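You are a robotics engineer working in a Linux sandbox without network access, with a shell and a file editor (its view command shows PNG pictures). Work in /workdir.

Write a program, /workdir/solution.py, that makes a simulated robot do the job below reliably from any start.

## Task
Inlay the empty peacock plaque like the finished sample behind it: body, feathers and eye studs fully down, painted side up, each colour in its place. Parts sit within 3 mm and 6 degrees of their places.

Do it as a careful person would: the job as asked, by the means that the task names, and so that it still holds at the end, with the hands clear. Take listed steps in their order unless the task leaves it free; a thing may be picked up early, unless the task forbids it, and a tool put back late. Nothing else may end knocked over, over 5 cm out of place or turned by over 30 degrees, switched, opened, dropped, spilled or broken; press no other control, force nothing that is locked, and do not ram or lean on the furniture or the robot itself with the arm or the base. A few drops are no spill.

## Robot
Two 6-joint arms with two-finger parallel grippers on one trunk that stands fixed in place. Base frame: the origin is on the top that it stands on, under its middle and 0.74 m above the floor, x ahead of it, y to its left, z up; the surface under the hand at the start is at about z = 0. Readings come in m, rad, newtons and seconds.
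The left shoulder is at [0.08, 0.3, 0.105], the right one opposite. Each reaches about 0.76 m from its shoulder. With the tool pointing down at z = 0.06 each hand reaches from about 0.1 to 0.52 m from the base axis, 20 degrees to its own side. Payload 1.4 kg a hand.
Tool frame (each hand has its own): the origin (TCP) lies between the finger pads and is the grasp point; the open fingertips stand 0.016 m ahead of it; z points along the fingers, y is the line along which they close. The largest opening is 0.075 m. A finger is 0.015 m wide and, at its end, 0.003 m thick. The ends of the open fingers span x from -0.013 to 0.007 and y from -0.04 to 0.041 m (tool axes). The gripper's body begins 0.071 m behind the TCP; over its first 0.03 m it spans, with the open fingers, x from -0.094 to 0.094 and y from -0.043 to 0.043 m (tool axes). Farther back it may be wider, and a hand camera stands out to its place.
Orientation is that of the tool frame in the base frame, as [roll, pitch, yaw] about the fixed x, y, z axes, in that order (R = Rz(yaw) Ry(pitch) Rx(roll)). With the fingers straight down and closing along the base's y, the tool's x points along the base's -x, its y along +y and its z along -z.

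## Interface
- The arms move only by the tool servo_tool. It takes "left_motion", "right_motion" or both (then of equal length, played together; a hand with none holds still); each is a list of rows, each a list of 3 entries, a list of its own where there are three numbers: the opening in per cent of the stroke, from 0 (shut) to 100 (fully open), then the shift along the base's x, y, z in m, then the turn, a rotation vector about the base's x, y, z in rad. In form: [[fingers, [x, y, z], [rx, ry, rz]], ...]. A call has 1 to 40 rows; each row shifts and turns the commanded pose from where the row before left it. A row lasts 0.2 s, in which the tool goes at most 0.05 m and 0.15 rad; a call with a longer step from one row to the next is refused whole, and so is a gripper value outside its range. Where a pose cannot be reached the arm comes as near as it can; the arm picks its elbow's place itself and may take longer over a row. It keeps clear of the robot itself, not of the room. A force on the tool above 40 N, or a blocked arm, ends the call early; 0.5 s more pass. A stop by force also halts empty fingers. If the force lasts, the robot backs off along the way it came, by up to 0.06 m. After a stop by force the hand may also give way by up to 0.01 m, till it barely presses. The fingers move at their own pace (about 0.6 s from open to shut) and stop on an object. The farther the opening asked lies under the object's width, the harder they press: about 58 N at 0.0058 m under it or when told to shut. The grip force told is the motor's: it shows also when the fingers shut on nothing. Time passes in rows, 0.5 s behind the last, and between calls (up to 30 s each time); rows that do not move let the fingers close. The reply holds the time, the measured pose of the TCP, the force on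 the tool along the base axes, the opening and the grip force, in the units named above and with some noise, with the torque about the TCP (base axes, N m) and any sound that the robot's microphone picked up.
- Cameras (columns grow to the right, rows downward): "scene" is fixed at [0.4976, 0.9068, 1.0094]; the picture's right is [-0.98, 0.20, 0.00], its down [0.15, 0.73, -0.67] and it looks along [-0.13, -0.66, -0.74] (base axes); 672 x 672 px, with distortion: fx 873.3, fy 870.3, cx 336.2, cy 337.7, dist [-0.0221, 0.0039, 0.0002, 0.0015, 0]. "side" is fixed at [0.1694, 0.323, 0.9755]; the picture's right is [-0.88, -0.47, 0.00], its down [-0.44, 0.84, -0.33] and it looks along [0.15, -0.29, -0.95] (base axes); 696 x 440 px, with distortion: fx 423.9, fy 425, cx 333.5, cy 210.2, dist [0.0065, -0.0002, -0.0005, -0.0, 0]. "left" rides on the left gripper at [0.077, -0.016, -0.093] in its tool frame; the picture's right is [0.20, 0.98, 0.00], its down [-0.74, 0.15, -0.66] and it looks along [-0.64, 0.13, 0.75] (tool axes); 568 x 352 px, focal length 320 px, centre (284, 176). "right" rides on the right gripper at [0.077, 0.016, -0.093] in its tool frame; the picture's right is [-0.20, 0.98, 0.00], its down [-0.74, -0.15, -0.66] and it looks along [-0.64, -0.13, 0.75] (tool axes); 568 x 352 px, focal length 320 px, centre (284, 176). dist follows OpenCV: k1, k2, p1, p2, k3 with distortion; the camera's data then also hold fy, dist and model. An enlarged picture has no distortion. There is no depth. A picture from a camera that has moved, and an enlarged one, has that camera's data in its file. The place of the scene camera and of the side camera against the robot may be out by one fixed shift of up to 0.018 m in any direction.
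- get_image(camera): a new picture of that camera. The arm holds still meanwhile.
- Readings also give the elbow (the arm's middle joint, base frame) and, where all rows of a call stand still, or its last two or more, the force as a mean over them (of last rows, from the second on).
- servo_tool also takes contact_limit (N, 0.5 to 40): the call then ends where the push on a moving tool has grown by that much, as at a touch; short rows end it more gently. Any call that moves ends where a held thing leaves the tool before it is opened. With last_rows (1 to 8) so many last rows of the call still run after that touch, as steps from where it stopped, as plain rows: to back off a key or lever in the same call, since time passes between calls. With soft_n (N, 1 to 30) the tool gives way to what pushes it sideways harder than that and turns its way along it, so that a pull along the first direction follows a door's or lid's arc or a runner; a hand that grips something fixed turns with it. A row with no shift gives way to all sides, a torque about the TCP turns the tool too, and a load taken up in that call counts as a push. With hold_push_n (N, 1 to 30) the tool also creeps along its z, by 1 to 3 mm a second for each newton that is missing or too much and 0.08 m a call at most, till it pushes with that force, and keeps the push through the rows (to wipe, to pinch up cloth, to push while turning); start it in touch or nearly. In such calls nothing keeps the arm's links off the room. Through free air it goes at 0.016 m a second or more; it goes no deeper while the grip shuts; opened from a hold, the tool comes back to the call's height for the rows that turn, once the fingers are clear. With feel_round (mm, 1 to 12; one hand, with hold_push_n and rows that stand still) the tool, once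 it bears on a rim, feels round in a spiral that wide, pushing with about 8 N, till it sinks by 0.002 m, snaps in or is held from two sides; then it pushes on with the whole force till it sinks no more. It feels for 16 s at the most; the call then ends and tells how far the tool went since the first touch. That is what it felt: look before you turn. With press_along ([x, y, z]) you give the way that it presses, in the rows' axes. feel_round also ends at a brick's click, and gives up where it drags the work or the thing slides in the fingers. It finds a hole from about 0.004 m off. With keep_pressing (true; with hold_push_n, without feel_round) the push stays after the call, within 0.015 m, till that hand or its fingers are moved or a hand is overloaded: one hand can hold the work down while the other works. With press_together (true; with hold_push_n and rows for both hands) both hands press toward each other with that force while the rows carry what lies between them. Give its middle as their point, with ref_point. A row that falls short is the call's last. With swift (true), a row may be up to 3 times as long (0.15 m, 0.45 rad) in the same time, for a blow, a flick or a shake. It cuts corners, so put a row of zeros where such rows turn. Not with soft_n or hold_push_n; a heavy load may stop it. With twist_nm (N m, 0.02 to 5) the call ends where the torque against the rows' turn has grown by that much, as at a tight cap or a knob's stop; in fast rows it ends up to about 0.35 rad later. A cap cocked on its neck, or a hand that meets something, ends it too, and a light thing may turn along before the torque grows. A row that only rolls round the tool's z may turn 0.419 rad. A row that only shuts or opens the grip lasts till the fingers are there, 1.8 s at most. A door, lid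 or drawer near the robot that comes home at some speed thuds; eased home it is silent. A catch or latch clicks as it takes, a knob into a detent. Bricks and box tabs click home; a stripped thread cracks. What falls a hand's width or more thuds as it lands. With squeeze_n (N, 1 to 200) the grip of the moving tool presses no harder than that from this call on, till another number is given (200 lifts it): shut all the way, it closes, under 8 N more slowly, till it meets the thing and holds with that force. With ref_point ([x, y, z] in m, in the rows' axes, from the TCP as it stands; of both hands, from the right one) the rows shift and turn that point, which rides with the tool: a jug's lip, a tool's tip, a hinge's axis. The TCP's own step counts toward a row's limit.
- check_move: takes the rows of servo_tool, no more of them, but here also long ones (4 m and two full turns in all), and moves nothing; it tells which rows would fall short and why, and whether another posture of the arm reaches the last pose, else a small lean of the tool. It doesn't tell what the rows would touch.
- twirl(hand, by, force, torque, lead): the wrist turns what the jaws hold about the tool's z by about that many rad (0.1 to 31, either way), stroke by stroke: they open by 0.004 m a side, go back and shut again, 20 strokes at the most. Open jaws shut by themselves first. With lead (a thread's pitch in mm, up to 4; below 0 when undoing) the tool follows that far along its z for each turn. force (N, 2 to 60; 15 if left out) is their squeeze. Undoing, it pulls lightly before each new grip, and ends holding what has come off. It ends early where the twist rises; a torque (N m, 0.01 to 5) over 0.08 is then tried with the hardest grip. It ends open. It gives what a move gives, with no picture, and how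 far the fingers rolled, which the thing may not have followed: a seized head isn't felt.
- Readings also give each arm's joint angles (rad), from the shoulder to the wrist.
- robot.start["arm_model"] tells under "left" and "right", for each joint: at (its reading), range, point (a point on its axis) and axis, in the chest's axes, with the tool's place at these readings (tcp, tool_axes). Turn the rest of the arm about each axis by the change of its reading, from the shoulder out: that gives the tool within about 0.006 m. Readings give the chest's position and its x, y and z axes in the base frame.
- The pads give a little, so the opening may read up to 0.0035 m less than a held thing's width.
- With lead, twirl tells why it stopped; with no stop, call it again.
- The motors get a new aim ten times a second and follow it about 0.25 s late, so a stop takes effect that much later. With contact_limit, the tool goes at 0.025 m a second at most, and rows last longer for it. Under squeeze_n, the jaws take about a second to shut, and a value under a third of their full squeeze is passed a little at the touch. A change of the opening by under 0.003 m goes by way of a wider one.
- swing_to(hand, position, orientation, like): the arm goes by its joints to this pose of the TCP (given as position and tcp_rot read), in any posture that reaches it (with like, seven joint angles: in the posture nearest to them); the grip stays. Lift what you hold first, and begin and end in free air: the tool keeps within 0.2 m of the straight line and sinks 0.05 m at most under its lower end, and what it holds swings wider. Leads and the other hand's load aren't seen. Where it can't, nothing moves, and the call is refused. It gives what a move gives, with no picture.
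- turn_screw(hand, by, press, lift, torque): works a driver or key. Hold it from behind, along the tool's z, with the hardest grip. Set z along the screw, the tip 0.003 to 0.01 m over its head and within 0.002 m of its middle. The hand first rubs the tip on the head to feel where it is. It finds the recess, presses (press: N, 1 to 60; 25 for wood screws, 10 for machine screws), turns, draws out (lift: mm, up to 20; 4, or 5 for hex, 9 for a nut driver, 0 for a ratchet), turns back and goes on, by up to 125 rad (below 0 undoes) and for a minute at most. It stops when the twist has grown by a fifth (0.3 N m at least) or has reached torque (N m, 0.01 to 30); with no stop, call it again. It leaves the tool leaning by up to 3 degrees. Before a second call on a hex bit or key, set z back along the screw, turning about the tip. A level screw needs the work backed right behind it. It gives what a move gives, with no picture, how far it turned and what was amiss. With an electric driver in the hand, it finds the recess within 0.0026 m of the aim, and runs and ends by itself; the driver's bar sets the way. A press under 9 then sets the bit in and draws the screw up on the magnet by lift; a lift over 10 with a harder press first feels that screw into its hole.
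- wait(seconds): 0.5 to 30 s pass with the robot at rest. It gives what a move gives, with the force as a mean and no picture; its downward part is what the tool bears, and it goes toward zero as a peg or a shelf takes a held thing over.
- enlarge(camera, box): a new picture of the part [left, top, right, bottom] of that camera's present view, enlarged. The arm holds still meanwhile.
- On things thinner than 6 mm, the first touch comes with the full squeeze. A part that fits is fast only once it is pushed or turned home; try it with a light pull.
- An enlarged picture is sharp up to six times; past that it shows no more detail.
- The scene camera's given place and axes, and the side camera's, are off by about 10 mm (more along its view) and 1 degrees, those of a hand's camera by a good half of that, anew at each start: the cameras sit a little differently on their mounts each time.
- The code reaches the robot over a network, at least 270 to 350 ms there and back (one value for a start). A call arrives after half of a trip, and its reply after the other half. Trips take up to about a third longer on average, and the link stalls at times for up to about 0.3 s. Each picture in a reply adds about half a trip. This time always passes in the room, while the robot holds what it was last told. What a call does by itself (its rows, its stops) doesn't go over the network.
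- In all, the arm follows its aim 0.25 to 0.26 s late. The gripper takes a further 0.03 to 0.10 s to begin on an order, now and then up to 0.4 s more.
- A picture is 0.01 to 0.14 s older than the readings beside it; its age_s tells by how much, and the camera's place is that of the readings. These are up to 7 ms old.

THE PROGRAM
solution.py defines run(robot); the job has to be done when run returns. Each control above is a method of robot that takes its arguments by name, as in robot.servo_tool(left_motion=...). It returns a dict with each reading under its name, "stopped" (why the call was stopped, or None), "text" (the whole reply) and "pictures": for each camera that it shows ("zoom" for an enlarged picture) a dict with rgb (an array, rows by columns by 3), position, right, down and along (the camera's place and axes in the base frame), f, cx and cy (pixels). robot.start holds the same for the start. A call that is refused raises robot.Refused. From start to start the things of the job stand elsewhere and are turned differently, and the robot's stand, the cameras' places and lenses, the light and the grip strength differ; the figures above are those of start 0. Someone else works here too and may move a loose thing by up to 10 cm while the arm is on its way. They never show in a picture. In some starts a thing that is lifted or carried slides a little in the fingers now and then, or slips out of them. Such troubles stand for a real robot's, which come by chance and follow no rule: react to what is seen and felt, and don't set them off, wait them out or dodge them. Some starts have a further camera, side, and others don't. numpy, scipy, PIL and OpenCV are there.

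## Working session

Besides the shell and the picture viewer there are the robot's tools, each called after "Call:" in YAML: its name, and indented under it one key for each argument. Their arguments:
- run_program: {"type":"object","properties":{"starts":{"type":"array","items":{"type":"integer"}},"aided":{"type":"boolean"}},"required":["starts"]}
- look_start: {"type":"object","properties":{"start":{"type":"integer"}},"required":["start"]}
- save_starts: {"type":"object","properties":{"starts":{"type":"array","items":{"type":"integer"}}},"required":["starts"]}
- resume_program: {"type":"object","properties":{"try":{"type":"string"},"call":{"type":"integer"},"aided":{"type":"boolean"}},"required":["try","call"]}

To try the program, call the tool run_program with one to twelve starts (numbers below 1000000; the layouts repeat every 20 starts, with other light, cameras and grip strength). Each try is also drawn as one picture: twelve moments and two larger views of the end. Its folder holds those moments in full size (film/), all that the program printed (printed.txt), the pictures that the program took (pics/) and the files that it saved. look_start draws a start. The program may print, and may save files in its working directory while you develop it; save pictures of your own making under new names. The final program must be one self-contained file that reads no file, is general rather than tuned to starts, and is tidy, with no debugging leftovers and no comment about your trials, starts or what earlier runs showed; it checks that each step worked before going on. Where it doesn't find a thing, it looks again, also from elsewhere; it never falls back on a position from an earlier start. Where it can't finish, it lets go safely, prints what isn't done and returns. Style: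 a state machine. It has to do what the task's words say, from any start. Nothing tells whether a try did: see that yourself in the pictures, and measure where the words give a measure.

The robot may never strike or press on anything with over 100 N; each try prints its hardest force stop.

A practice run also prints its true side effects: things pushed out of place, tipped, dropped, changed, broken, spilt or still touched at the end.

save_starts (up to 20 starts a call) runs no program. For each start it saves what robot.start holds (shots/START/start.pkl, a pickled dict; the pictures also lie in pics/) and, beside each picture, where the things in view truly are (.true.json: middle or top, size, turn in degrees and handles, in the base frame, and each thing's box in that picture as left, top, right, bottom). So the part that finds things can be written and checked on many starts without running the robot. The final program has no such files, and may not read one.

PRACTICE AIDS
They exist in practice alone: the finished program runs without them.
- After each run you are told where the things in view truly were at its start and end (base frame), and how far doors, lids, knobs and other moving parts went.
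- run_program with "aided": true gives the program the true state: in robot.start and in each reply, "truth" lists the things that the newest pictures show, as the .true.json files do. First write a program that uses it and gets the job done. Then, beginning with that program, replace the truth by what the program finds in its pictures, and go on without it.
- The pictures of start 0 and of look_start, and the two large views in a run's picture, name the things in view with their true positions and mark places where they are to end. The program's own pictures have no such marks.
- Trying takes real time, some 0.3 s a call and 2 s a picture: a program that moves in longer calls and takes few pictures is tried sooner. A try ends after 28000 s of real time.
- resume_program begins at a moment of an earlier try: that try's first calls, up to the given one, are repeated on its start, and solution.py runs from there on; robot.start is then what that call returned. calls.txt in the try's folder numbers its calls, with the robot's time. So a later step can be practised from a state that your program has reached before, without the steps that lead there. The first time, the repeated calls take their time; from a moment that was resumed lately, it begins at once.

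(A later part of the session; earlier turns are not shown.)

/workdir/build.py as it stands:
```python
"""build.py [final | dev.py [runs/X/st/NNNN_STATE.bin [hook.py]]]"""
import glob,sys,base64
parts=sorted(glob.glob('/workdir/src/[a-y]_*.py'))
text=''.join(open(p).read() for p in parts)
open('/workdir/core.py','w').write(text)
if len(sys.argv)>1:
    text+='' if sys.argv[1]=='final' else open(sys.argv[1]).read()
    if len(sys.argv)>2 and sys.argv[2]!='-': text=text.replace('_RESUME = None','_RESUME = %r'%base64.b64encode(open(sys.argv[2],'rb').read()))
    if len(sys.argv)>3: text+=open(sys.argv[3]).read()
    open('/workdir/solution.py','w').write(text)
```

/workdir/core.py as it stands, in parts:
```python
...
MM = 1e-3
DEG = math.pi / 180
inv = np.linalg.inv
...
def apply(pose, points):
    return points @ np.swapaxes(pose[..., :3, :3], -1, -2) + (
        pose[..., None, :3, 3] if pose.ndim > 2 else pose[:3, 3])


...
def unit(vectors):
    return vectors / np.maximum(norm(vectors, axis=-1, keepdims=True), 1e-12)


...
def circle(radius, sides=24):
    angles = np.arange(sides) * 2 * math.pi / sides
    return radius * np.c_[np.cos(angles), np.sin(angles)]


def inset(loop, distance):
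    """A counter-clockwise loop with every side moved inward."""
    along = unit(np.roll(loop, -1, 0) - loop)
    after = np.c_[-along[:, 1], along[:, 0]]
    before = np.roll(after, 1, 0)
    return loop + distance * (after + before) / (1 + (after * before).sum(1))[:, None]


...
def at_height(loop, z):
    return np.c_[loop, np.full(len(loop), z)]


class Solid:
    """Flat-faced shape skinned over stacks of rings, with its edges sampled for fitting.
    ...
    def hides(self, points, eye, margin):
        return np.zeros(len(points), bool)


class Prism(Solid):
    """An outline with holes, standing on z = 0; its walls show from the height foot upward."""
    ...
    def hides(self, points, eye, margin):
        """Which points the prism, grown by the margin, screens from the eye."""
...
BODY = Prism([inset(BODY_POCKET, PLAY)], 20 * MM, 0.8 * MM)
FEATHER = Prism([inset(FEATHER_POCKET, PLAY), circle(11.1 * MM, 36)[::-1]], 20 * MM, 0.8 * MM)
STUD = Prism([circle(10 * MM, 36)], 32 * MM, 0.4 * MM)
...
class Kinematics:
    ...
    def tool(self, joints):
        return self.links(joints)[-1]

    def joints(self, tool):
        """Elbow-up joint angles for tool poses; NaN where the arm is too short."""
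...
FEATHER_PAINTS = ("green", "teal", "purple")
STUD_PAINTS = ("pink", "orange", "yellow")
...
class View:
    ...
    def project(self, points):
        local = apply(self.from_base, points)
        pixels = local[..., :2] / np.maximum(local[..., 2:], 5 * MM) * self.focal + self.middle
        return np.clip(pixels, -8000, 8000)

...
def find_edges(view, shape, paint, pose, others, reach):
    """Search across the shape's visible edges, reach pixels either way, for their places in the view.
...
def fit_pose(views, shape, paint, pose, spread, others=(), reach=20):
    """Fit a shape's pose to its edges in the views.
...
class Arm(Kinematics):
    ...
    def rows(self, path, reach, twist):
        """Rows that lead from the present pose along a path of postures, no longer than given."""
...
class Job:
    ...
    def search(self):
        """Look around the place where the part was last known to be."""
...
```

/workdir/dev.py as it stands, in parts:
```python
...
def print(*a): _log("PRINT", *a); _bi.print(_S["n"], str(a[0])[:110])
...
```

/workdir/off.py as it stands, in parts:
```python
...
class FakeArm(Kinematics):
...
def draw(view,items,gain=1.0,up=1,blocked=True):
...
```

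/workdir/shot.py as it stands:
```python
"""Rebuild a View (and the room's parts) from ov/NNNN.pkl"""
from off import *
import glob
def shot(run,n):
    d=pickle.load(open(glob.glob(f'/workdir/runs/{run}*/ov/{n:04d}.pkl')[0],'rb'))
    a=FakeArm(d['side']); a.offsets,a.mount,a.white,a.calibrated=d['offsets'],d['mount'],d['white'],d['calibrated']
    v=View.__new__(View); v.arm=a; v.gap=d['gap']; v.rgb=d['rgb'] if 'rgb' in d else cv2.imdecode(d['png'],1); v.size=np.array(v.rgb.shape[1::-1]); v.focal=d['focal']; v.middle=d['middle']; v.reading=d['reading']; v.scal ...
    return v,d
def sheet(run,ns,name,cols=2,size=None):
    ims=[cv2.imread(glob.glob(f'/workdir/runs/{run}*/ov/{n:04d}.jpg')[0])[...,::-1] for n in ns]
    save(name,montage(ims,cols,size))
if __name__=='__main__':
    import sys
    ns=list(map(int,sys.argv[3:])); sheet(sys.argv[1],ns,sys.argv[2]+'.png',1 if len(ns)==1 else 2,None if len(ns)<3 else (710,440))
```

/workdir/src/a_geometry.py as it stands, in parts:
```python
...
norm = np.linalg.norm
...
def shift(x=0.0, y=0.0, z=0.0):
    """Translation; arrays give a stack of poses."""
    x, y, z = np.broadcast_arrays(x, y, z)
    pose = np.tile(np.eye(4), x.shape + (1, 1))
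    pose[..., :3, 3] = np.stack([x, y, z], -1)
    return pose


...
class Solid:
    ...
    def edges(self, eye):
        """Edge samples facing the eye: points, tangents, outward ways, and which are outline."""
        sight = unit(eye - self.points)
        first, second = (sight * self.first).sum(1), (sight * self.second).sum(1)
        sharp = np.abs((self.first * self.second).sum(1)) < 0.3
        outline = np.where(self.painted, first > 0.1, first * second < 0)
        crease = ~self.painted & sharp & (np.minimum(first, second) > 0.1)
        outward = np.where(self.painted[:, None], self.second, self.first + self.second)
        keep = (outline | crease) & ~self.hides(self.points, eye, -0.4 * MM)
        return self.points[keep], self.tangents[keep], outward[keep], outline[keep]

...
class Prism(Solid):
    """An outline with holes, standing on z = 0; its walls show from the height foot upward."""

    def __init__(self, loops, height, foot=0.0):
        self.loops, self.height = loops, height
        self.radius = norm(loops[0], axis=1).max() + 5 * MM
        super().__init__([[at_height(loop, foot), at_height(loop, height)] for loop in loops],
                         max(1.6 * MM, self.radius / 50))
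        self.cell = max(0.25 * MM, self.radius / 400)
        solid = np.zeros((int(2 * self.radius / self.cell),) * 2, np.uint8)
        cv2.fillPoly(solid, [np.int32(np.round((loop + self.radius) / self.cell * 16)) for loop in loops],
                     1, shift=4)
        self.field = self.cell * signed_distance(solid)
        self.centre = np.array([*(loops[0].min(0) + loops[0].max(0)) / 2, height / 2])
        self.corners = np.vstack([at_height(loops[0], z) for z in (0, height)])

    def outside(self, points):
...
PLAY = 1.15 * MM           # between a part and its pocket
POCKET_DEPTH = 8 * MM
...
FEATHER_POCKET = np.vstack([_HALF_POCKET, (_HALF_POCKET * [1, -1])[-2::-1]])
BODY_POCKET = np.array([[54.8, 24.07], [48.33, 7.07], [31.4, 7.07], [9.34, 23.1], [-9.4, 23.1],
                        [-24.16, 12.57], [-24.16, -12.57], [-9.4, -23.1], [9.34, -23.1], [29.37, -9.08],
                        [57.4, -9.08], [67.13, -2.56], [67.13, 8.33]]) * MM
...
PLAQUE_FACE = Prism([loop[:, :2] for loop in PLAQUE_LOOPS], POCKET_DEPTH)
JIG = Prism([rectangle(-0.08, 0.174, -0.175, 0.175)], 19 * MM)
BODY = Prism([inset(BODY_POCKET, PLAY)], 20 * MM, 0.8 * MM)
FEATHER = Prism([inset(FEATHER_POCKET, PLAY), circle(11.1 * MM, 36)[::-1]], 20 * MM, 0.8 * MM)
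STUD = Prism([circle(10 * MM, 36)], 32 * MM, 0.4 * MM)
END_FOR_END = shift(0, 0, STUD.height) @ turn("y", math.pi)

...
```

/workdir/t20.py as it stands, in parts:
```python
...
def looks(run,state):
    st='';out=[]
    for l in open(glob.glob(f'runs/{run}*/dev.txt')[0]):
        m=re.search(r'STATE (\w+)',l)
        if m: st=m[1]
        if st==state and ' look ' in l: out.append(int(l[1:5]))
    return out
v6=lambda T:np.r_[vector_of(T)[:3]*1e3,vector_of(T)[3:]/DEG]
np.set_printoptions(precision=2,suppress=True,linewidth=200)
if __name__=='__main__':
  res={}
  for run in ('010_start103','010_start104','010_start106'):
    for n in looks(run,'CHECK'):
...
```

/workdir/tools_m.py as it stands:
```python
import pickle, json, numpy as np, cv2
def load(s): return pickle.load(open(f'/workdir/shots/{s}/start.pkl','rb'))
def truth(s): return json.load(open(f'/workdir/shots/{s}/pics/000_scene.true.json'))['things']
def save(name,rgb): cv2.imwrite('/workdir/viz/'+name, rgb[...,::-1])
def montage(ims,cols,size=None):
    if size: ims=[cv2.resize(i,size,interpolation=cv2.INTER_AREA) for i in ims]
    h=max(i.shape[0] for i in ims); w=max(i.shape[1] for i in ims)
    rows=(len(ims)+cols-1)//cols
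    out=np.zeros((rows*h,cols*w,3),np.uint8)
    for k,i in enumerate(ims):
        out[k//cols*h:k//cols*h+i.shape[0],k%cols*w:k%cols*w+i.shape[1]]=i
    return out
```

View /workdir/viz/c4_a.png

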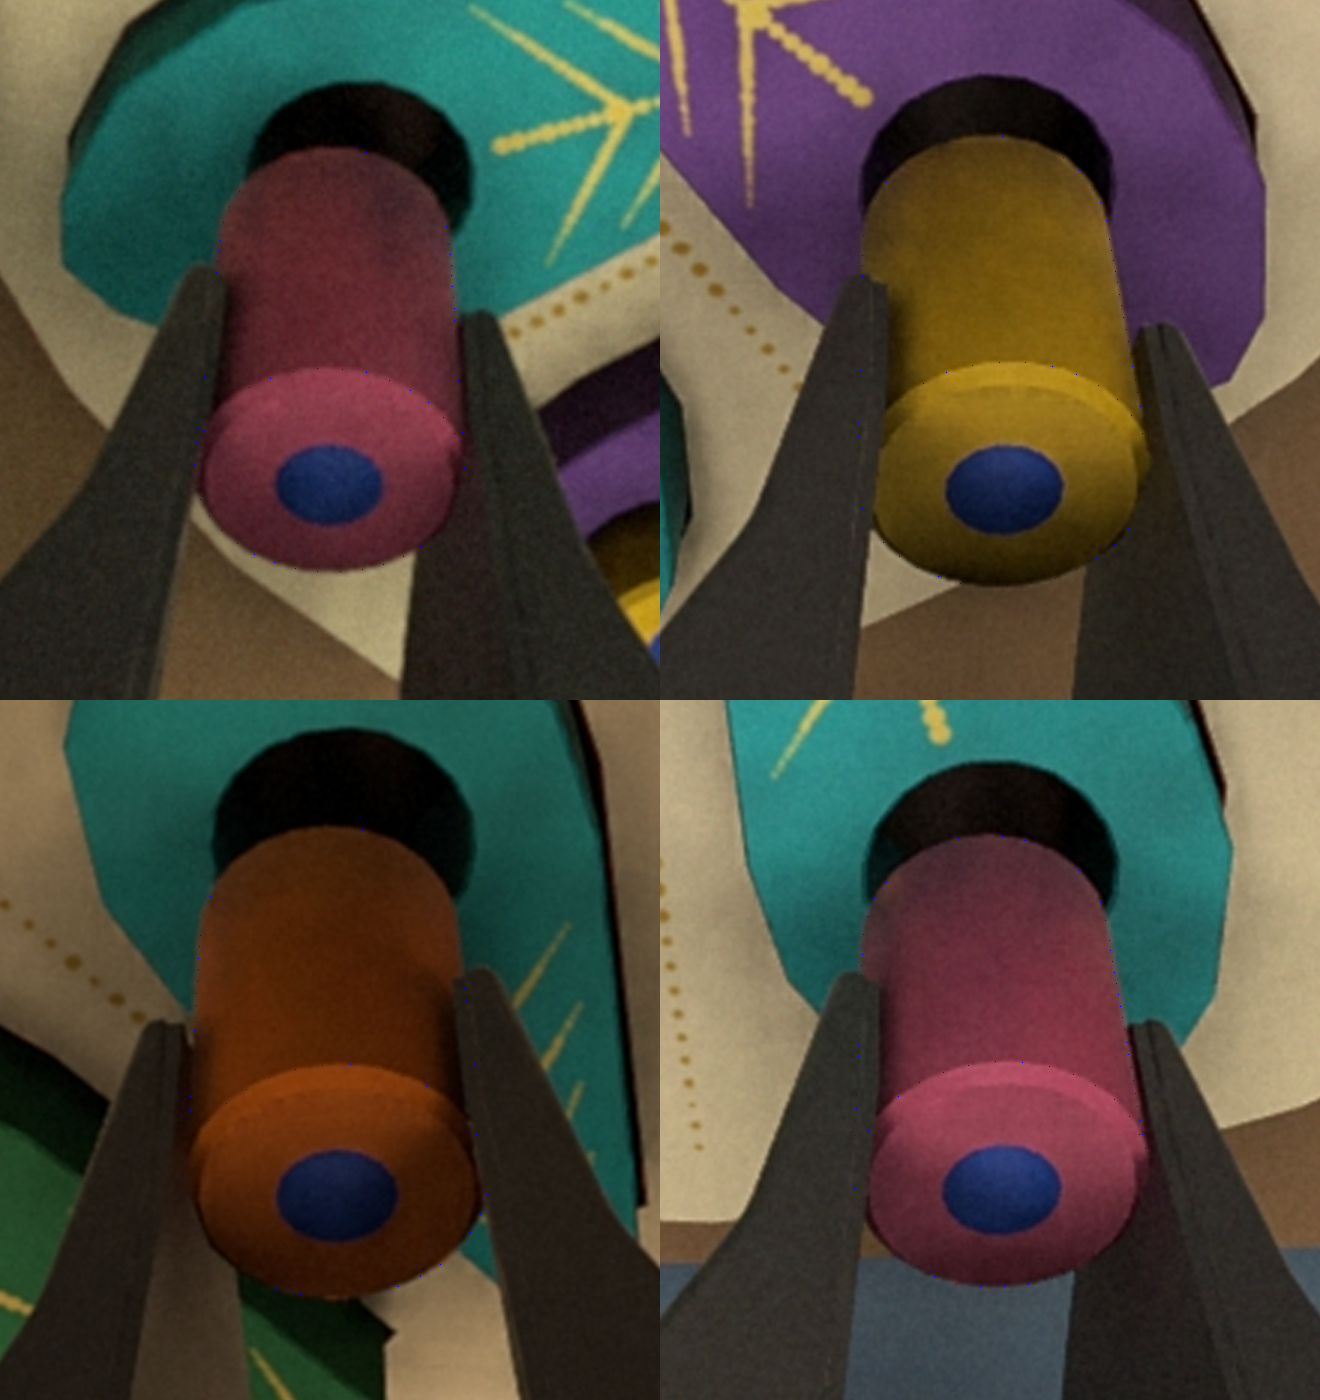

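```bash
cd /workdir && cat > t23.py <<'EOF'
from t20 import *
class Stud(Prism):
    def __init__(s,a,b,a2,b2,r=10,H=32):
        Prism.__init__(s,[circle(r*MM,36)],H*MM)
        R=lambda r,z: at_height(circle(r*MM,36),z*MM)
        Solid.__init__(s,[[R(r-a,0),R(r,b),R(r,H-b2),R(r-a2,H)]],1.6*MM)
    def edges(self, eye):
        sight = unit(eye - self.points)
        first, second = (sight * self.first).sum(1), (sight * self.second).sum(1)
        sharp = np.abs((self.first * self.second).sum(1)) < 0.95
        outline = first * second < 0
        crease = sharp & (np.minimum(first, second) > 0.1)
        keep = (outline | crease)
        return self.points[keep], self.tangents[keep], (self.first + self.second)[keep], outline[keep]
data=[]
for run in ('010_start103','010_start104','010_start106'):
    for n in looks(run,'ALIGN')[::2]:
        v,d=shot(run,n)
        if d['paint'] not in STUD_PAINTS: continue
        sp=[5*MM]*3+[3*DEG,3*DEG,1e-4]
        g=fit_pose([v],STUD,d['paint'],v.tool@d['in_hand'],sp,(),14)
        if g.support>0.8: data.append((v,d['paint'],g.pose,sp))
print(len(data))
def ev(p,show=False):
    S=Stud(*p); tot=[]; Z=[]
    for v,paint,P,sp in data:
        h=fit_pose([v],S,paint,P,sp,(),4)
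        pts,f,nn,ok=find_edges(v,S,paint,h.pose,(),2.5)
        m=((v.project(apply(h.pose,pts))-f)*nn).sum(1)
        Z.append(np.c_[pts[:,2],m,ok])
    Z=np.vstack(Z); out=[]
    for z in np.unique(Z[:,0].round(5)):
        k=(abs(Z[:,0]-z)<1e-5)
        if k.sum()>100: out.append(f"z{z*1e3:.1f}: n{k.sum()} ok{Z[k,2].mean():.2f} med{np.median(Z[k&(Z[:,2]>0),1]):.2f} mad{np.median(abs(Z[k&(Z[:,2]>0),1])):.2f}")
    print(p,round(np.mean(np.log1p((Z[Z[:,2]>0,1]/.3)**2)),3),*out,sep=' | ')
if __name__=='__main__':
  for p in [(1,1,1,1),(1.5,1.5,1.5,1.5),(1,2,1,2),(1,1.5,1,1.5),(.01,.01,1,1.5),(1.2,1.2,1.2,1.2),(2,2,2,2)]: ev(p)
EOF
python3 t23.py
```

```text
23
(1, 1, 1, 1) | 0.562 | z1.0: n351 ok0.95 med0.00 mad0.08 | z31.0: n388 ok0.96 med0.00 mad0.13 | z32.0: n365 ok0.83 med-0.17 mad0.30
(1.5, 1.5, 1.5, 1.5) | 1.133 | z1.5: n351 ok0.96 med-0.02 mad0.11 | z30.5: n384 ok0.95 med0.07 mad0.19 | z32.0: n399 ok0.67 med-0.90 mad1.50
(1, 2, 1, 2) | 1.068 | z2.0: n274 ok0.95 med-0.04 mad0.13 | z30.0: n221 ok0.90 med0.85 mad0.93 | z32.0: n422 ok0.84 med0.00 mad0.35
(1, 1.5, 1, 1.5) | 0.752 | z1.5: n345 ok0.96 med-0.01 mad0.08 | z30.5: n273 ok0.94 med0.25 mad0.39 | z32.0: n394 ok0.84 med0.00 mad0.39
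(0.01, 0.01, 1, 1.5) | 0.923 | z0.0: n351 ok0.96 med0.00 mad0.17 | z30.5: n283 ok0.94 med0.32 mad0.45 | z32.0: n391 ok0.84 med0.09 mad0.45
(1.2, 1.2, 1.2, 1.2) | 0.898 | z1.2: n351 ok0.96 med-0.01 mad0.08 | z30.8: n389 ok0.95 med0.19 mad0.24 | z32.0: n379 ok0.80 med-0.23 mad0.96
(2, 2, 2, 2) | 1.236 | z2.0: n349 ok0.97 med-0.04 mad0.25 | z30.0: n364 ok0.95 med0.00 mad0.16 | z32.0: n458 ok0.49 med-1.50 mad1.98
```

```bash
cd /workdir && cat > t24.py <<'EOF'
from t23 import *
for p in [(1,1,.8,.8),(.8,.8,.8,.8),(1,1,.8,1),(1,1,.9,1),(1,1,.7,1),(1,1,.8,1.2),(1,1.5,.8,1),(1,.5,.8,1),(1,1,.8,1,10,31.5),(1,1,.8,1,10,32.5)]: ev(p)
EOF
python3 t24.py
```

```text
23
(1, 1, 0.8, 0.8) | 0.898 | z1.0: n351 ok0.96 med0.00 mad0.11 | z31.2: n386 ok0.92 med0.00 mad0.23 | z32.0: n353 ok0.84 med-0.62 mad0.97
(0.8, 0.8, 0.8, 0.8) | 0.94 | z0.8: n351 ok0.96 med0.00 mad0.13 | z31.2: n389 ok0.93 med0.00 mad0.24 | z32.0: n354 ok0.84 med-0.71 mad0.98
(1, 1, 0.8, 1) | 0.811 | z1.0: n351 ok0.96 med0.00 mad0.09 | z31.0: n307 ok0.93 med-0.20 mad0.33 | z32.0: n390 ok0.86 med-0.14 mad0.50
(1, 1, 0.9, 1) | 0.643 | z1.0: n351 ok0.95 med0.00 mad0.09 | z31.0: n330 ok0.93 med-0.09 mad0.24 | z32.0: n402 ok0.86 med-0.15 mad0.37
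(1, 1, 0.7, 1) | 0.883 | z1.0: n351 ok0.95 med0.00 mad0.10 | z31.0: n287 ok0.90 med-0.17 mad0.29 | z32.0: n373 ok0.87 med0.00 mad0.60
(1, 1, 0.8, 1.2) | 0.634 | z1.0: n351 ok0.96 med0.00 mad0.10 | z30.8: n275 ok0.91 med-0.16 mad0.22 | z32.0: n383 ok0.86 med0.00 mad0.37
(1, 1.5, 0.8, 1) | 0.776 | z1.5: n345 ok0.96 med0.00 mad0.08 | z31.0: n305 ok0.92 med-0.19 mad0.34 | z32.0: n385 ok0.86 med-0.16 mad0.50
(1, 0.5, 0.8, 1) | 0.899 | z0.5: n351 ok0.96 med0.00 mad0.15 | z31.0: n307 ok0.91 med-0.16 mad0.31 | z32.0: n395 ok0.86 med-0.10 mad0.50
(1, 1, 0.8, 1, 10, 31.5) | 0.73 | z1.0: n351 ok0.96 med0.00 mad0.07 | z30.5: n305 ok0.92 med-0.23 mad0.35 | z31.5: n382 ok0.86 med-0.06 mad0.50
(1, 1, 0.8, 1, 10, 32.5) | 0.868 | z1.0: n351 ok0.96 med0.00 mad0.14 | z31.5: n307 ok0.90 med-0.17 mad0.29 | z32.5: n392 ok0.86 med-0.07 mad0.50
```

```bash
cd /workdir && cat > t25.py <<'EOF'
from t20 import *
class Bev(Prism):
    def __init__(s,loops,foot,a2,H=20,grow=0):
        loops=[inset(loops[0],-grow*MM)]+list(loops[1:])
        Prism.__init__(s,loops,H*MM)
        st=[[at_height(l,foot*MM),at_height(l,(H-a2)*MM)]+([at_height(inset(l,a2*MM),H*MM)] if a2 else []) for l in loops]
        Solid.__init__(s,st,1.6*MM)
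    def edges(self, eye):
        sight = unit(eye - self.points)
        first, second = (sight * self.first).sum(1), (sight * self.second).sum(1)
        sharp = np.abs(self.first[:,2]-self.second[:,2]) > 0.5
        outline = first * second < 0
        crease = sharp & (np.minimum(first, second) > 0.1)
        keep = (outline | crease) & ~self.hides(self.points, eye, -0.4 * MM)
        return self.points[keep], self.tangents[keep], (self.first + self.second)[keep], outline[keep]
def gather(paints,S0):
  data=[]
  for run in ('010_start103','010_start104','010_start106'):
    for n in looks(run,'ALIGN'):
        v,d=shot(run,n)
        if d['paint'] not in paints: continue
        sp=[5*MM]*3+[3*DEG,3*DEG,3*DEG]
        g=fit_pose([v],S0,d['paint'],v.tool@d['in_hand'],sp,(),14)
        if g.support>0.8: data.append((v,d['paint'],g.pose,sp))
  return data[::max(1,len(data)//16)]
def ev(data,S0,p):
    S=Bev(S0.loops,*p); Z=[];D=[]
    for v,paint,P,sp in data:
        h=fit_pose([v],S,paint,P,sp,(),4); D.append(v6(inv(P)@h.pose))
        pts,f,nn,ok=find_edges(v,S,paint,h.pose,(),2.5)
        m=((v.project(apply(h.pose,pts))-f)*nn).sum(1)
        Z.append(np.c_[pts[:,2],m,ok])
    Z=np.vstack(Z); out=[]
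    for z in np.unique(Z[:,0].round(5)):
        k=(abs(Z[:,0]-z)<1e-5)
        if k.sum()>100: out.append(f"z{z*1e3:.1f}: n{k.sum()} ok{Z[k,2].mean():.2f} med{np.median(Z[k&(Z[:,2]>0),1]):.2f} mad{np.median(abs(Z[k&(Z[:,2]>0),1])):.2f}")
    print(p,round(np.mean(np.log1p((Z[Z[:,2]>0,1]/.3)**2)),3),*out,np.mean(np.abs(D),0),sep=' | ')
for paints,S0 in ((FEATHER_PAINTS,FEATHER),(('blue',),BODY)):
    data=gather(paints,S0); print(len(data))
    for p in [(0,0),(.4,0),(.8,0),(1.2,0),(1.6,0),(.8,.3),(.8,.6),(.8,1),(.8,0,20,.15),(.8,0,20,-.15)]: ev(data,S0,p)
EOF
python3 t25.py
```

```text
16
(0, 0) | 0.68 | z0.0: n621 ok0.86 med0.00 mad0.15 | z20.0: n1931 ok0.98 med0.00 mad0.15 | [0.38 0.13 0.27 0.29 0.28 0.13]
(0.4, 0) | 0.666 | z0.4: n607 ok0.85 med0.00 mad0.11 | z20.0: n1930 ok0.99 med0.00 mad0.17 | [0.22 0.06 0.15 0.13 0.18 0.08]
(0.8, 0) | 0.677 | z0.8: n609 ok0.85 med0.00 mad0.08 | z20.0: n1930 ok0.99 med0.00 mad0.19 | [0.03 0.01 0.03 0.03 0.07 0.03]
(1.2, 0) | 0.731 | z1.2: n611 ok0.85 med-0.05 mad0.11 | z20.0: n1933 ok0.99 med0.00 mad0.23 | [0.19 0.08 0.13 0.18 0.14 0.03]
(1.6, 0) | 0.818 | z1.6: n613 ok0.85 med-0.10 mad0.19 | z20.0: n1935 ok0.99 med0.00 mad0.27 | [0.36 0.15 0.24 0.33 0.25 0.08]
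(0.8, 0.3) | 0.693 | z0.8: n607 ok0.85 med-0.02 mad0.09 | z19.7: n1632 ok0.99 med0.00 mad0.24 | z20.0: n300 ok0.99 med0.00 mad0.07 | [0.16 0.06 0.36 0.12 0.16 0.03]
(0.8, 0.6) | 0.744 | z0.8: n607 ok0.85 med-0.04 mad0.11 | z19.4: n1446 ok0.99 med0.00 mad0.27 | z20.0: n285 ok0.99 med0.00 mad0.14 | [0.31 0.11 0.7  0.24 0.27 0.06]
(0.8, 1) | 0.838 | z0.8: n607 ok0.85 med-0.05 mad0.14 | z19.0: n960 ok0.98 med0.05 mad0.36 | z20.0: n285 ok0.99 med0.00 mad0.18 | [0.51 0.16 1.16 0.5  0.55 0.17]
(0.8, 0, 20, 0.15) | 0.73 | z0.8: n637 ok0.85 med0.00 mad0.08 | z20.0: n1928 ok0.99 med0.00 mad0.24 | [0.57 0.09 0.52 0.16 0.21 0.07]
(0.8, 0, 20, -0.15) | 0.686 | z0.8: n629 ok0.86 med0.00 mad0.11 | z20.0: n1936 ok0.99 med0.00 mad0.17 | [0.54 0.11 0.5  0.1  0.15 0.03]
17
(0, 0) | 1.103 | z0.0: n657 ok0.90 med0.31 mad0.37 | z20.0: n1692 ok0.94 med0.02 mad0.37 | [0.5  0.18 0.45 0.24 0.26 0.06]
(0.4, 0) | 0.992 | z0.4: n668 ok0.89 med0.13 mad0.24 | z20.0: n1698 ok0.94 med0.08 mad0.37 | [0.24 0.09 0.2  0.13 0.12 0.03]
(0.8, 0) | 0.909 | z0.8: n670 ok0.88 med0.00 mad0.16 | z20.0: n1712 ok0.94 med0.11 mad0.37 | [0.01 0.01 0.02 0.03 0.01 0.01]
(1.2, 0) | 0.904 | z1.2: n680 ok0.88 med-0.07 mad0.13 | z20.0: n1729 ok0.93 med0.11 mad0.40 | [0.25 0.1  0.2  0.18 0.15 0.03]
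(1.6, 0) | 1.018 | z1.6: n689 ok0.88 med-0.15 mad0.20 | z20.0: n1730 ok0.94 med0.09 mad0.46 | [0.56 0.19 0.48 0.29 0.32 0.09]
(0.8, 0.3) | 0.817 | z0.8: n688 ok0.88 med-0.04 mad0.15 | z19.7: n1494 ok0.92 med0.15 mad0.34 | z20.0: n261 ok0.62 med0.00 mad0.00 | [0.16 0.1  0.36 0.28 0.16 0.02]
(0.8, 0.6) | 0.786 | z0.8: n679 ok0.89 med-0.07 mad0.18 | z19.4: n1090 ok0.89 med0.21 mad0.37 | z20.0: n243 ok0.62 med0.00 mad0.00 | [0.48 0.14 1.   0.32 0.41 0.08]
(0.8, 1) | 0.855 | z0.8: n672 ok0.88 med-0.01 mad0.16 | z19.0: n731 ok0.84 med0.22 mad0.44 | z20.0: n243 ok0.65 med0.00 mad0.00 | [1.   0.33 2.05 0.47 0.85 0.15]
(0.8, 0, 20, 0.15) | 0.982 | z0.8: n686 ok0.88 med-0.06 mad0.18 | z20.0: n1738 ok0.93 med0.16 mad0.41 | [0.48 0.1  0.59 0.12 0.13 0.11]
(0.8, 0, 20, -0.15) | 0.923 | z0.8: n671 ok0.88 med0.03 mad0.15 | z20.0: n1713 ok0.94 med0.01 mad0.30 | [0.44 0.14 0.5  0.1  0.12 0.04]
```

```bash
cd /workdir && python3 - <<'EOF'
import re
p='src/a_geometry.py'; s=open(p).read()
s=s.replace('''        sharp = np.abs((self.first * self.second).sum(1)) < 0.3
''','''        sharp = (np.abs((self.first * self.second).sum(1)) < 0.3) | (np.abs(self.first - self.second)[:, 2] > 0.5)
''')
s=s.replace('''    """An outline with holes, standing on z = 0; its walls show from the height foot upward."""

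    def __init__(self, loops, height, foot=0.0):
        self.loops, self.height = loops, height
        self.radius = norm(loops[0], axis=1).max() + 5 * MM
        super().__init__([[at_height(loop, foot), at_height(loop, height)] for loop in loops],
                         max(1.6 * MM, self.radius / 50))
''','''    """An outline with holes, standing on z = 0. A profile of insets and heights can bevel its walls."""

    def __init__(self, loops, height, profile=None):
        self.loops, self.height = loops, height
        self.radius = norm(loops[0], axis=1).max() + 5 * MM
        super().__init__([[at_height(inset(loop, step), z) for step, z in profile or [(0, 0), (0, height)]]
                          for loop in loops], max(1.6 * MM, self.radius / 50))
''')
s=s.replace('''BODY = Prism([inset(BODY_POCKET, PLAY)], 20 * MM, 0.8 * MM)
FEATHER = Prism([inset(FEATHER_POCKET, PLAY), circle(11.1 * MM, 36)[::-1]], 20 * MM, 0.8 * MM)
STUD = Prism([circle(10 * MM, 36)], 32 * MM, 0.4 * MM)
''','''_WALL = [(0, 0.8 * MM), (0, 20 * MM)]
BODY = Prism([inset(BODY_POCKET, PLAY)], 20 * MM, _WALL)
FEATHER = Prism([inset(FEATHER_POCKET, PLAY), circle(11.1 * MM, 36)[::-1]], 20 * MM, _WALL)
STUD = Prism([circle(10 * MM, 36)], 32 * MM, [(1 * MM, 0), (0, 1 * MM), (0, 31 * MM), (1 * MM, 32 * MM)])
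''')
open(p,'w').write(s)
EOF
python3 build.py dev.py
cat > t26.py <<'EOF'
from t20 import *
def gather(paints,S0,states):
  data=[]
  for run in ('010_start103','010_start104','010_start106'):
   for st in states:
    for n in looks(run,st):
        v,d=shot(run,n)
        if d['paint'] not in paints: continue
        sp=[5*MM]*3+[3*DEG,3*DEG,3*DEG]
        me=[p for p in d['parts'] if p[3]]
        if not me: continue
        P=v.tool@d['in_hand'] if d['in_hand'] is not None else me[0][1]
        oth=[(PLAQUE_FACE,d['plaque']@shift(0,0,-POCKET_DEPTH))] if st=='CHECK' else ()
        g=fit_pose([v],S0,d['paint'],P,sp,oth,14)
        if g.support>0.75: data.append((v,d['paint'],g.pose,oth,run,n))
  return data
if __name__=='__main__':
  data=gather(('blue',),BODY,('ALIGN','CHECK','APPROACH','SET_DOWN')); print(len(data))
  L=BODY.loops[0]; rows=[]
  for v,paint,P,oth,run,n in data:
    pts,f,nn,ok=find_edges(v,BODY,paint,P,oth,2.5)
    m=((v.project(apply(P,pts))-f)*nn).sum(1)*apply(v.from_base@P,pts)[:,2]/v.focal*1e3
    rows.append(np.c_[pts,m,ok])
  Z=np.vstack(rows)
  for i in range(len(L)):
    a,b=L[i],L[(i+1)%len(L)]; t=((Z[:,:2]-a)@(b-a))/((b-a)@(b-a)); on=(norm(Z[:,:2]-a-t[:,None]*(b-a),axis=1)<1e-5)&(t>0.01)&(t<0.99)
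    o=f"{i} {a*1e3} "
    for z in (0.02,0.0008):
      for h in (t<.5,t>=.5):
        k=on&h&(abs(Z[:,2]-z)<1e-5); kk=k&(Z[:,4]>0)
        o+=f" | n{k.sum():3d} ok{kk.sum()/max(1,k.sum()):.1f} {np.median(Z[kk,3]) if kk.any() else 0:5.2f}"
    print(o)
  v,paint,P,oth,run,n=data[0]; v2,_,P2,*_=data[3]
  save('c4_b.png',montage([draw(x,[(BODY,Q,(255,255,0))],230/np.percentile(x.rgb,97),3,False)[150:900,300:1400] for x,Q in ((v,P),(v2,P2))],1))
EOF
python3 t26.py
```

```text
33
0 [55.15 21.76]  | n140 ok0.7 -0.24 | n140 ok0.9 -0.25 | n125 ok0.9  0.17 | n 48 ok0.8  0.25
1 [49.12  5.92]  | n145 ok1.0  0.04 | n145 ok1.0  0.12 | n  2 ok1.0  1.17 | n  0 ok0.0  0.00
2 [31.03  5.92]  | n252 ok1.0  0.07 | n208 ok1.0  0.17 | n  0 ok0.0  0.00 | n  0 ok0.0  0.00
3 [ 8.97 21.95]  | n 69 ok1.0  0.00 | n 65 ok1.0  0.01 | n  0 ok0.0  0.00 | n  0 ok0.0  0.00
4 [-9.03 21.95]  | n 58 ok1.0  0.00 | n130 ok1.0  0.00 | n 30 ok1.0  0.10 | n 30 ok1.0 -0.10
5 [-23.01  11.98]  | n223 ok1.0  0.01 | n216 ok1.0  0.06 | n154 ok1.0  0.03 | n154 ok1.0 -0.01
6 [-23.01 -11.98]  | n141 ok1.0  0.10 | n123 ok1.0  0.06 | n110 ok1.0 -0.08 | n110 ok1.0 -0.09
7 [ -9.03 -21.95]  | n 37 ok1.0  0.02 | n 40 ok1.0  0.00 | n 36 ok0.8 -0.12 | n 25 ok1.0  0.04
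8 [  8.98 -21.95]  | n178 ok1.0  0.05 | n198 ok1.0  0.01 | n 28 ok1.0  0.66 | n 28 ok1.0  0.64
9 [29.01 -7.93]  | n155 ok1.0  0.02 | n 75 ok1.0  0.00 | n 43 ok0.8  0.21 | n170 ok0.6  0.05
10 [57.05 -7.93]  | n 78 ok1.0  0.00 | n 78 ok1.0  0.00 | n  6 ok1.0  0.40 | n  6 ok1.0  0.08
11 [65.98 -1.95]  | n 54 ok1.0  0.01 | n 83 ok1.0  0.00 | n  2 ok1.0  0.01 | n  3 ok1.0  0.00
12 [65.98  7.93]  | n149 ok0.8  0.00 | n160 ok0.1  0.35 | n  0 ok0.0  0.00 | n  0 ok0.0  0.00
```

View /workdir/viz/c4_b.png

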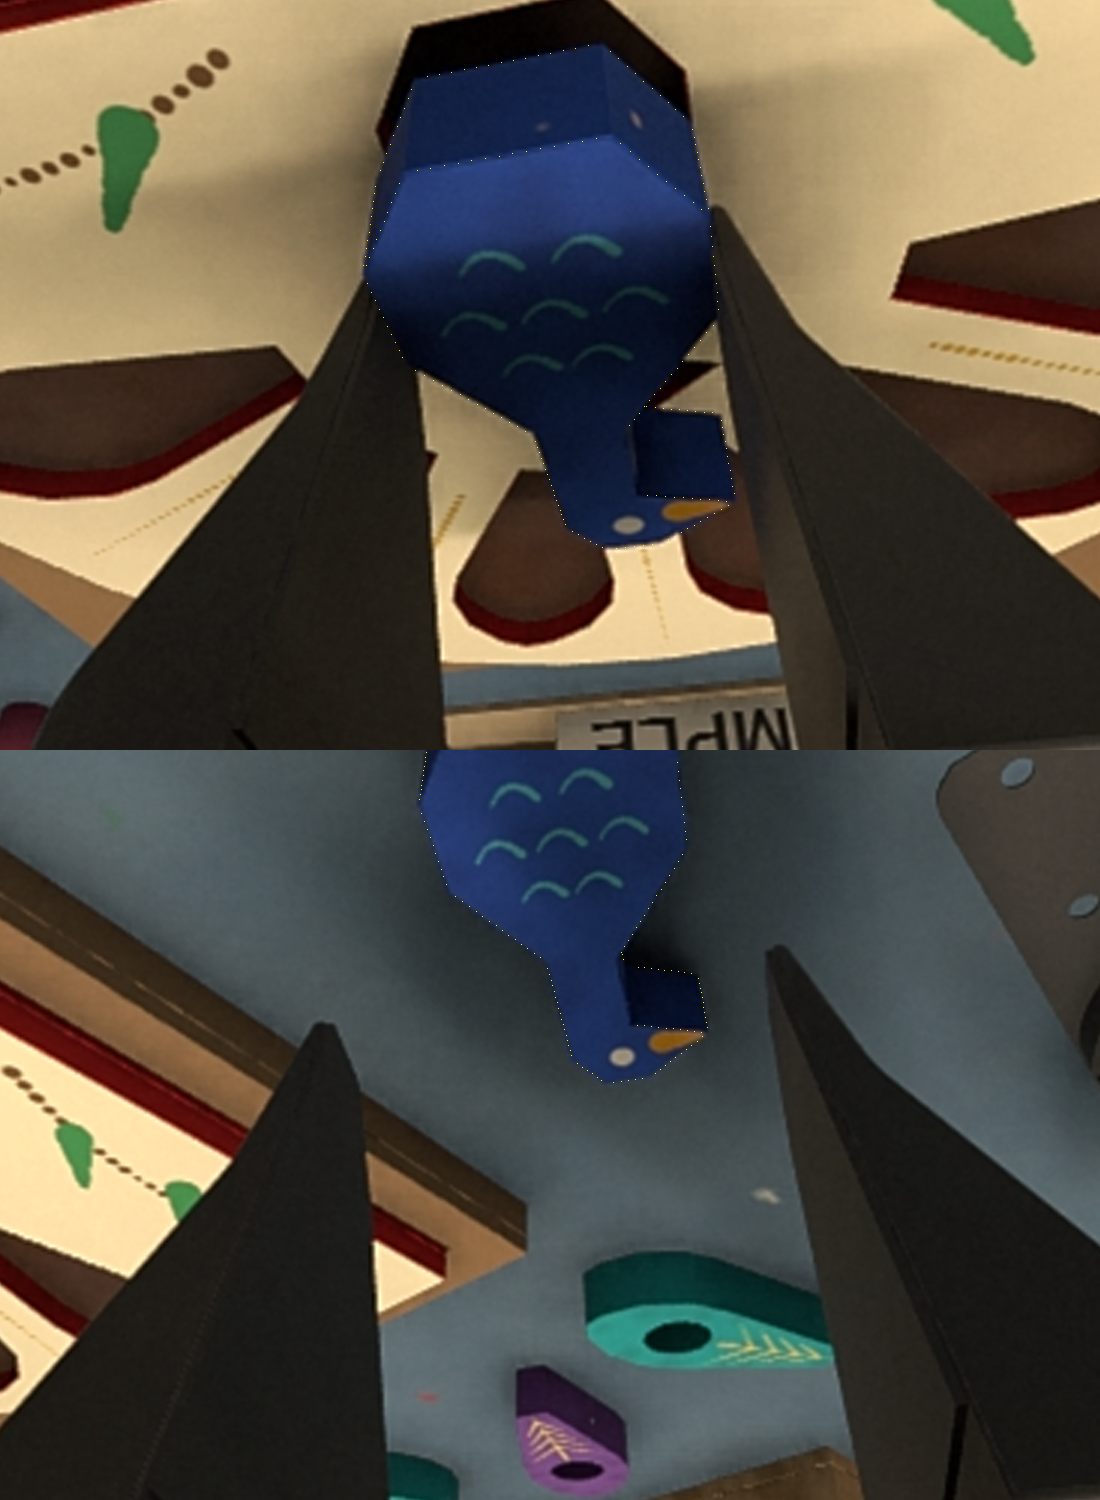

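```bash
cd /workdir && ls runs/009_start0 runs/011_start3 runs/012_start103 runs/008_start3 | head -50; cat > t27.py <<'EOF'
from off import *
import glob
for f in glob.glob('runs/*/log.pkl'):
    L=pickle.load(open(f,'rb'))
    A={'left':FakeArm(1),'right':FakeArm(-1)}; prev={}; X=[];Y=[]
    def jac(a,q):
        T=a.tool(q); J=[]
        for i in range(6):
            U=a.tool(q+1e-5*np.eye(6)[i]); J.append(np.r_[U[:3,3]-T[:3,3],Rotation.from_matrix(U[:3,:3]@T[:3,:3].T).as_rotvec()]/1e-5)
        return np.array(J).T
    for n,k,o in L:
        if not isinstance(o,dict) or 'left_position' not in o or 'left_moment' not in o: continue
        for h,a in A.items():
            T=shift(*o[h+'_position']); T[:3,:3]=Rotation.from_euler('xyz',o[h+'_tcp_rot']).as_matrix(); q=a.joints(T)
            if not np.isfinite(q).all(): continue
            J=jac(a,q); tau=J.T@np.r_[o[h+'_contact_force'],o[h+'_moment']]
            if n=='servo_tool' and h+'_motion' in k and h in prev and not o['stopped'] and len(k)<=2 and 'hold_push_n' not in k:
                rows=k[h+'_motion']; d=np.r_[np.sum([r[1] for r in rows],0),np.sum([r[2] for r in rows],0)]
                if norm(d[:3])<0.02 and norm(d[3:])<0.03:
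                    X.append(np.linalg.solve(J,d)-(q-prev[h][0])); Y.append(tau-prev[h][1])
            prev[h]=(q,tau)
    X=np.array(X);Y=np.array(Y)
    if len(X)>15:
        print(f,len(X),'K',-(X*Y).sum(0)/(X*X).sum(0),'corr',np.array([np.corrcoef(X[:,i],Y[:,i])[0,1] for i in range(6)]),'sd deg',X.std(0)/DEG)
EOF
python3 t27.py
```

```text
runs/008_start3:
calls.txt
exp.pkl
film
film.png
pics
printed.txt
solution.py

runs/009_start0:
calls.txt
exp.txt
film
film.png
pics
printed.txt
solution.py

runs/011_start3:
calls.txt
film
film.png
pics
printed.txt
solution.py

runs/012_start103:
calls.txt
exp.pkl
film
film.png
pics
printed.txt
solution.py
runs/004_start5/log.pkl 117 K [ -4.85  17.93 -29.01  33.26  -6.02   2.02] corr [ 0.03 -0.1   0.13 -0.18  0.11 -0.06] sd deg [0.09 0.13 0.18 0.17 0.13 0.12]
runs/005_start12/log.pkl 23 K [ -36.07 -148.83  250.83 -220.41   10.35   -1.08] corr [ 0.17  0.44 -0.52  0.45 -0.11  0.  ] sd deg [0.07 0.08 0.15 0.11 0.07 0.08]
```

```bash
cd /workdir && cat > t28.py <<'EOF'
from t20 import *
def jac(a,q):
    T=a.tool(q); return np.array([(a.tool(q+1e-5*e)[:3,3]-T[:3,3])/1e-5 for e in np.eye(6)]).T
vec=lambda s:np.array(list(map(float,s.split())))
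for run in ('010_start103','010_start104','010_start106'):
    st='';rows=[]
    for l in open(glob.glob(f'runs/{run}*/dev.txt')[0]):
        m=re.search(r'STATE (\w+)',l)
        if m:
            if st=='INSERT' and any(r[0]>=38 for r in rows):
                a=FakeArm(side); J=jac(a,q); R=np.array([a.tool(q)[:2,3]-a.foot[:2]])[0]; R/=norm(R); Tn=np.array([-R[1],R[0]])
                d=np.sum([r[1] for r in rows[:[r[0]>=38 for r in rows].index(True)+2] if r[0]<=40][:2],0)
                k=[r[0]>=38 for r in rows].index(True)
                o=f"{run[-3:]} {l[1:5]} q{np.round(q/DEG)} "
                for j in (0,k):
                    e=rows[j][2]-p0-np.sum([r[1] for r in rows[:j+1]],0); o+=f"err(rad,tan,z) {np.array([e[:2]@R,e[:2]@Tn,e[2]]).round(1)} "
                for K in ((80,80,80,10,10,10),(80,80,80,20,20,10),(80,80,80,40,10,10)):
                    C=J@np.diag(1/np.array(K))@J.T; o+=f" | {C[:2,2]@R/C[2,2]:.2f} {C[:2,2]@Tn/C[2,2]:.2f} k{1e-3/C[2,2]:.2f}"
                print(o)
            st=m[1]; rows=[]; p0=p if 'p' in dir() else None
        m=re.search(r'look (\w) x[\d.]+ q \[(.*?)\]',l)
        if m: side=1 if m[1]=='l' else -1; q=vec(m[2])*DEG
        m=re.search(r'servo \w (\d+) g\d+ \[(.*?)\] \[.*?\] -> \[(.*?)\]',l)
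        if m: p=vec(m[3]); rows.append((int(m[1]),vec(m[2]),p))
EOF
python3 t28.py
```

```text
103  193 q[-16.  27.  -3. -21.   0.  63.] err(rad,tan,z) [ 2.  -0.3  7. ] err(rad,tan,z) [ 0.1 -0.6  2.5]  | 0.12 -0.28 k0.44 | 0.29 -0.12 k0.47 | 0.39 -0.26 k0.46
103  491 q[  38.   36.  -22.  -17.   -1. -102.] err(rad,tan,z) [ 1.1 -0.4  6. ] err(rad,tan,z) [-0.1  1.3  0.3]  | 0.45 0.15 k0.29 | 0.38 0.07 k0.30 | 0.34 0.17 k0.29
104  131 q[-26.   6.  23. -32.   1.  24.] err(rad,tan,z) [ 1.7 -0.1  7.4] err(rad,tan,z) [ 1.4 -0.2  7.4]  | 0.22 -0.16 k0.70 | 0.47 -0.06 k0.73 | 0.60 -0.15 k0.73
104  142 q[-26.   6.  23. -32.   1.  24.] err(rad,tan,z) [2.9 0.  7. ] err(rad,tan,z) [ 2.7 -0.7  6.9]  | 0.22 -0.16 k0.70 | 0.47 -0.06 k0.73 | 0.60 -0.15 k0.73
104  154 q[-26.   6.  23. -32.   1.  24.] err(rad,tan,z) [1.7 0.  7.6] err(rad,tan,z) [ 2.3 -0.2  7.6]  | 0.22 -0.16 k0.70 | 0.47 -0.06 k0.73 | 0.60 -0.15 k0.73
104  163 q[-26.   6.  23. -32.   1.  24.] err(rad,tan,z) [ 2.4 -0.   7.4] err(rad,tan,z) [ 2.  -1.2  7. ]  | 0.22 -0.16 k0.70 | 0.47 -0.06 k0.73 | 0.60 -0.15 k0.73
104  193 q[-26.   6.  23. -32.   1.  25.] err(rad,tan,z) [ 0.5 -0.2  7.1] err(rad,tan,z) [0.  0.6 1.3]  | 0.23 -0.17 k0.70 | 0.47 -0.07 k0.73 | 0.60 -0.16 k0.73
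104  220 q[  6.   3.  27. -32.   1.  72.] err(rad,tan,z) [ 1.1 -0.1  6.7] err(rad,tan,z) [0.4 1.  2.1]  | 0.63 -0.31 k0.61 | 0.67 -0.11 k0.64 | 0.69 -0.30 k0.61
104  297 q[-23.  36. -19. -21.   1.   7.] err(rad,tan,z) [ 1.4 -0.   6.2] err(rad,tan,z) [ 0.3 -1.7 -0.1]  | 0.11 -0.01 k0.40 | 0.24 -0.01 k0.40 | 0.31 -0.01 k0.41
104  326 q[-32.  14.  12. -52.  -5. -17.] err(rad,tan,z) [ 3.  -0.6  7.3] err(rad,tan,z) [ 4.8 -0.1  7.6]  | 0.83 -0.00 k0.29 | 0.64 0.00 k0.31 | 0.54 -0.00 k0.32
104  340 q[-32.  15.  12. -52.  -5. -16.] err(rad,tan,z) [ 1.2 -1.   8.7] err(rad,tan,z) [ 5.1 -0.4  8.8]  | 0.83 -0.00 k0.30 | 0.65 0.00 k0.32 | 0.55 -0.01 k0.33
106  273 q[-47.  48. -39. -23.   2.   1.] err(rad,tan,z) [ 2.1 -0.2  9. ] err(rad,tan,z) [ 4.3 -1.1  9. ]  | 0.39 0.02 k0.28 | 0.33 0.01 k0.28 | 0.31 0.02 k0.28
```

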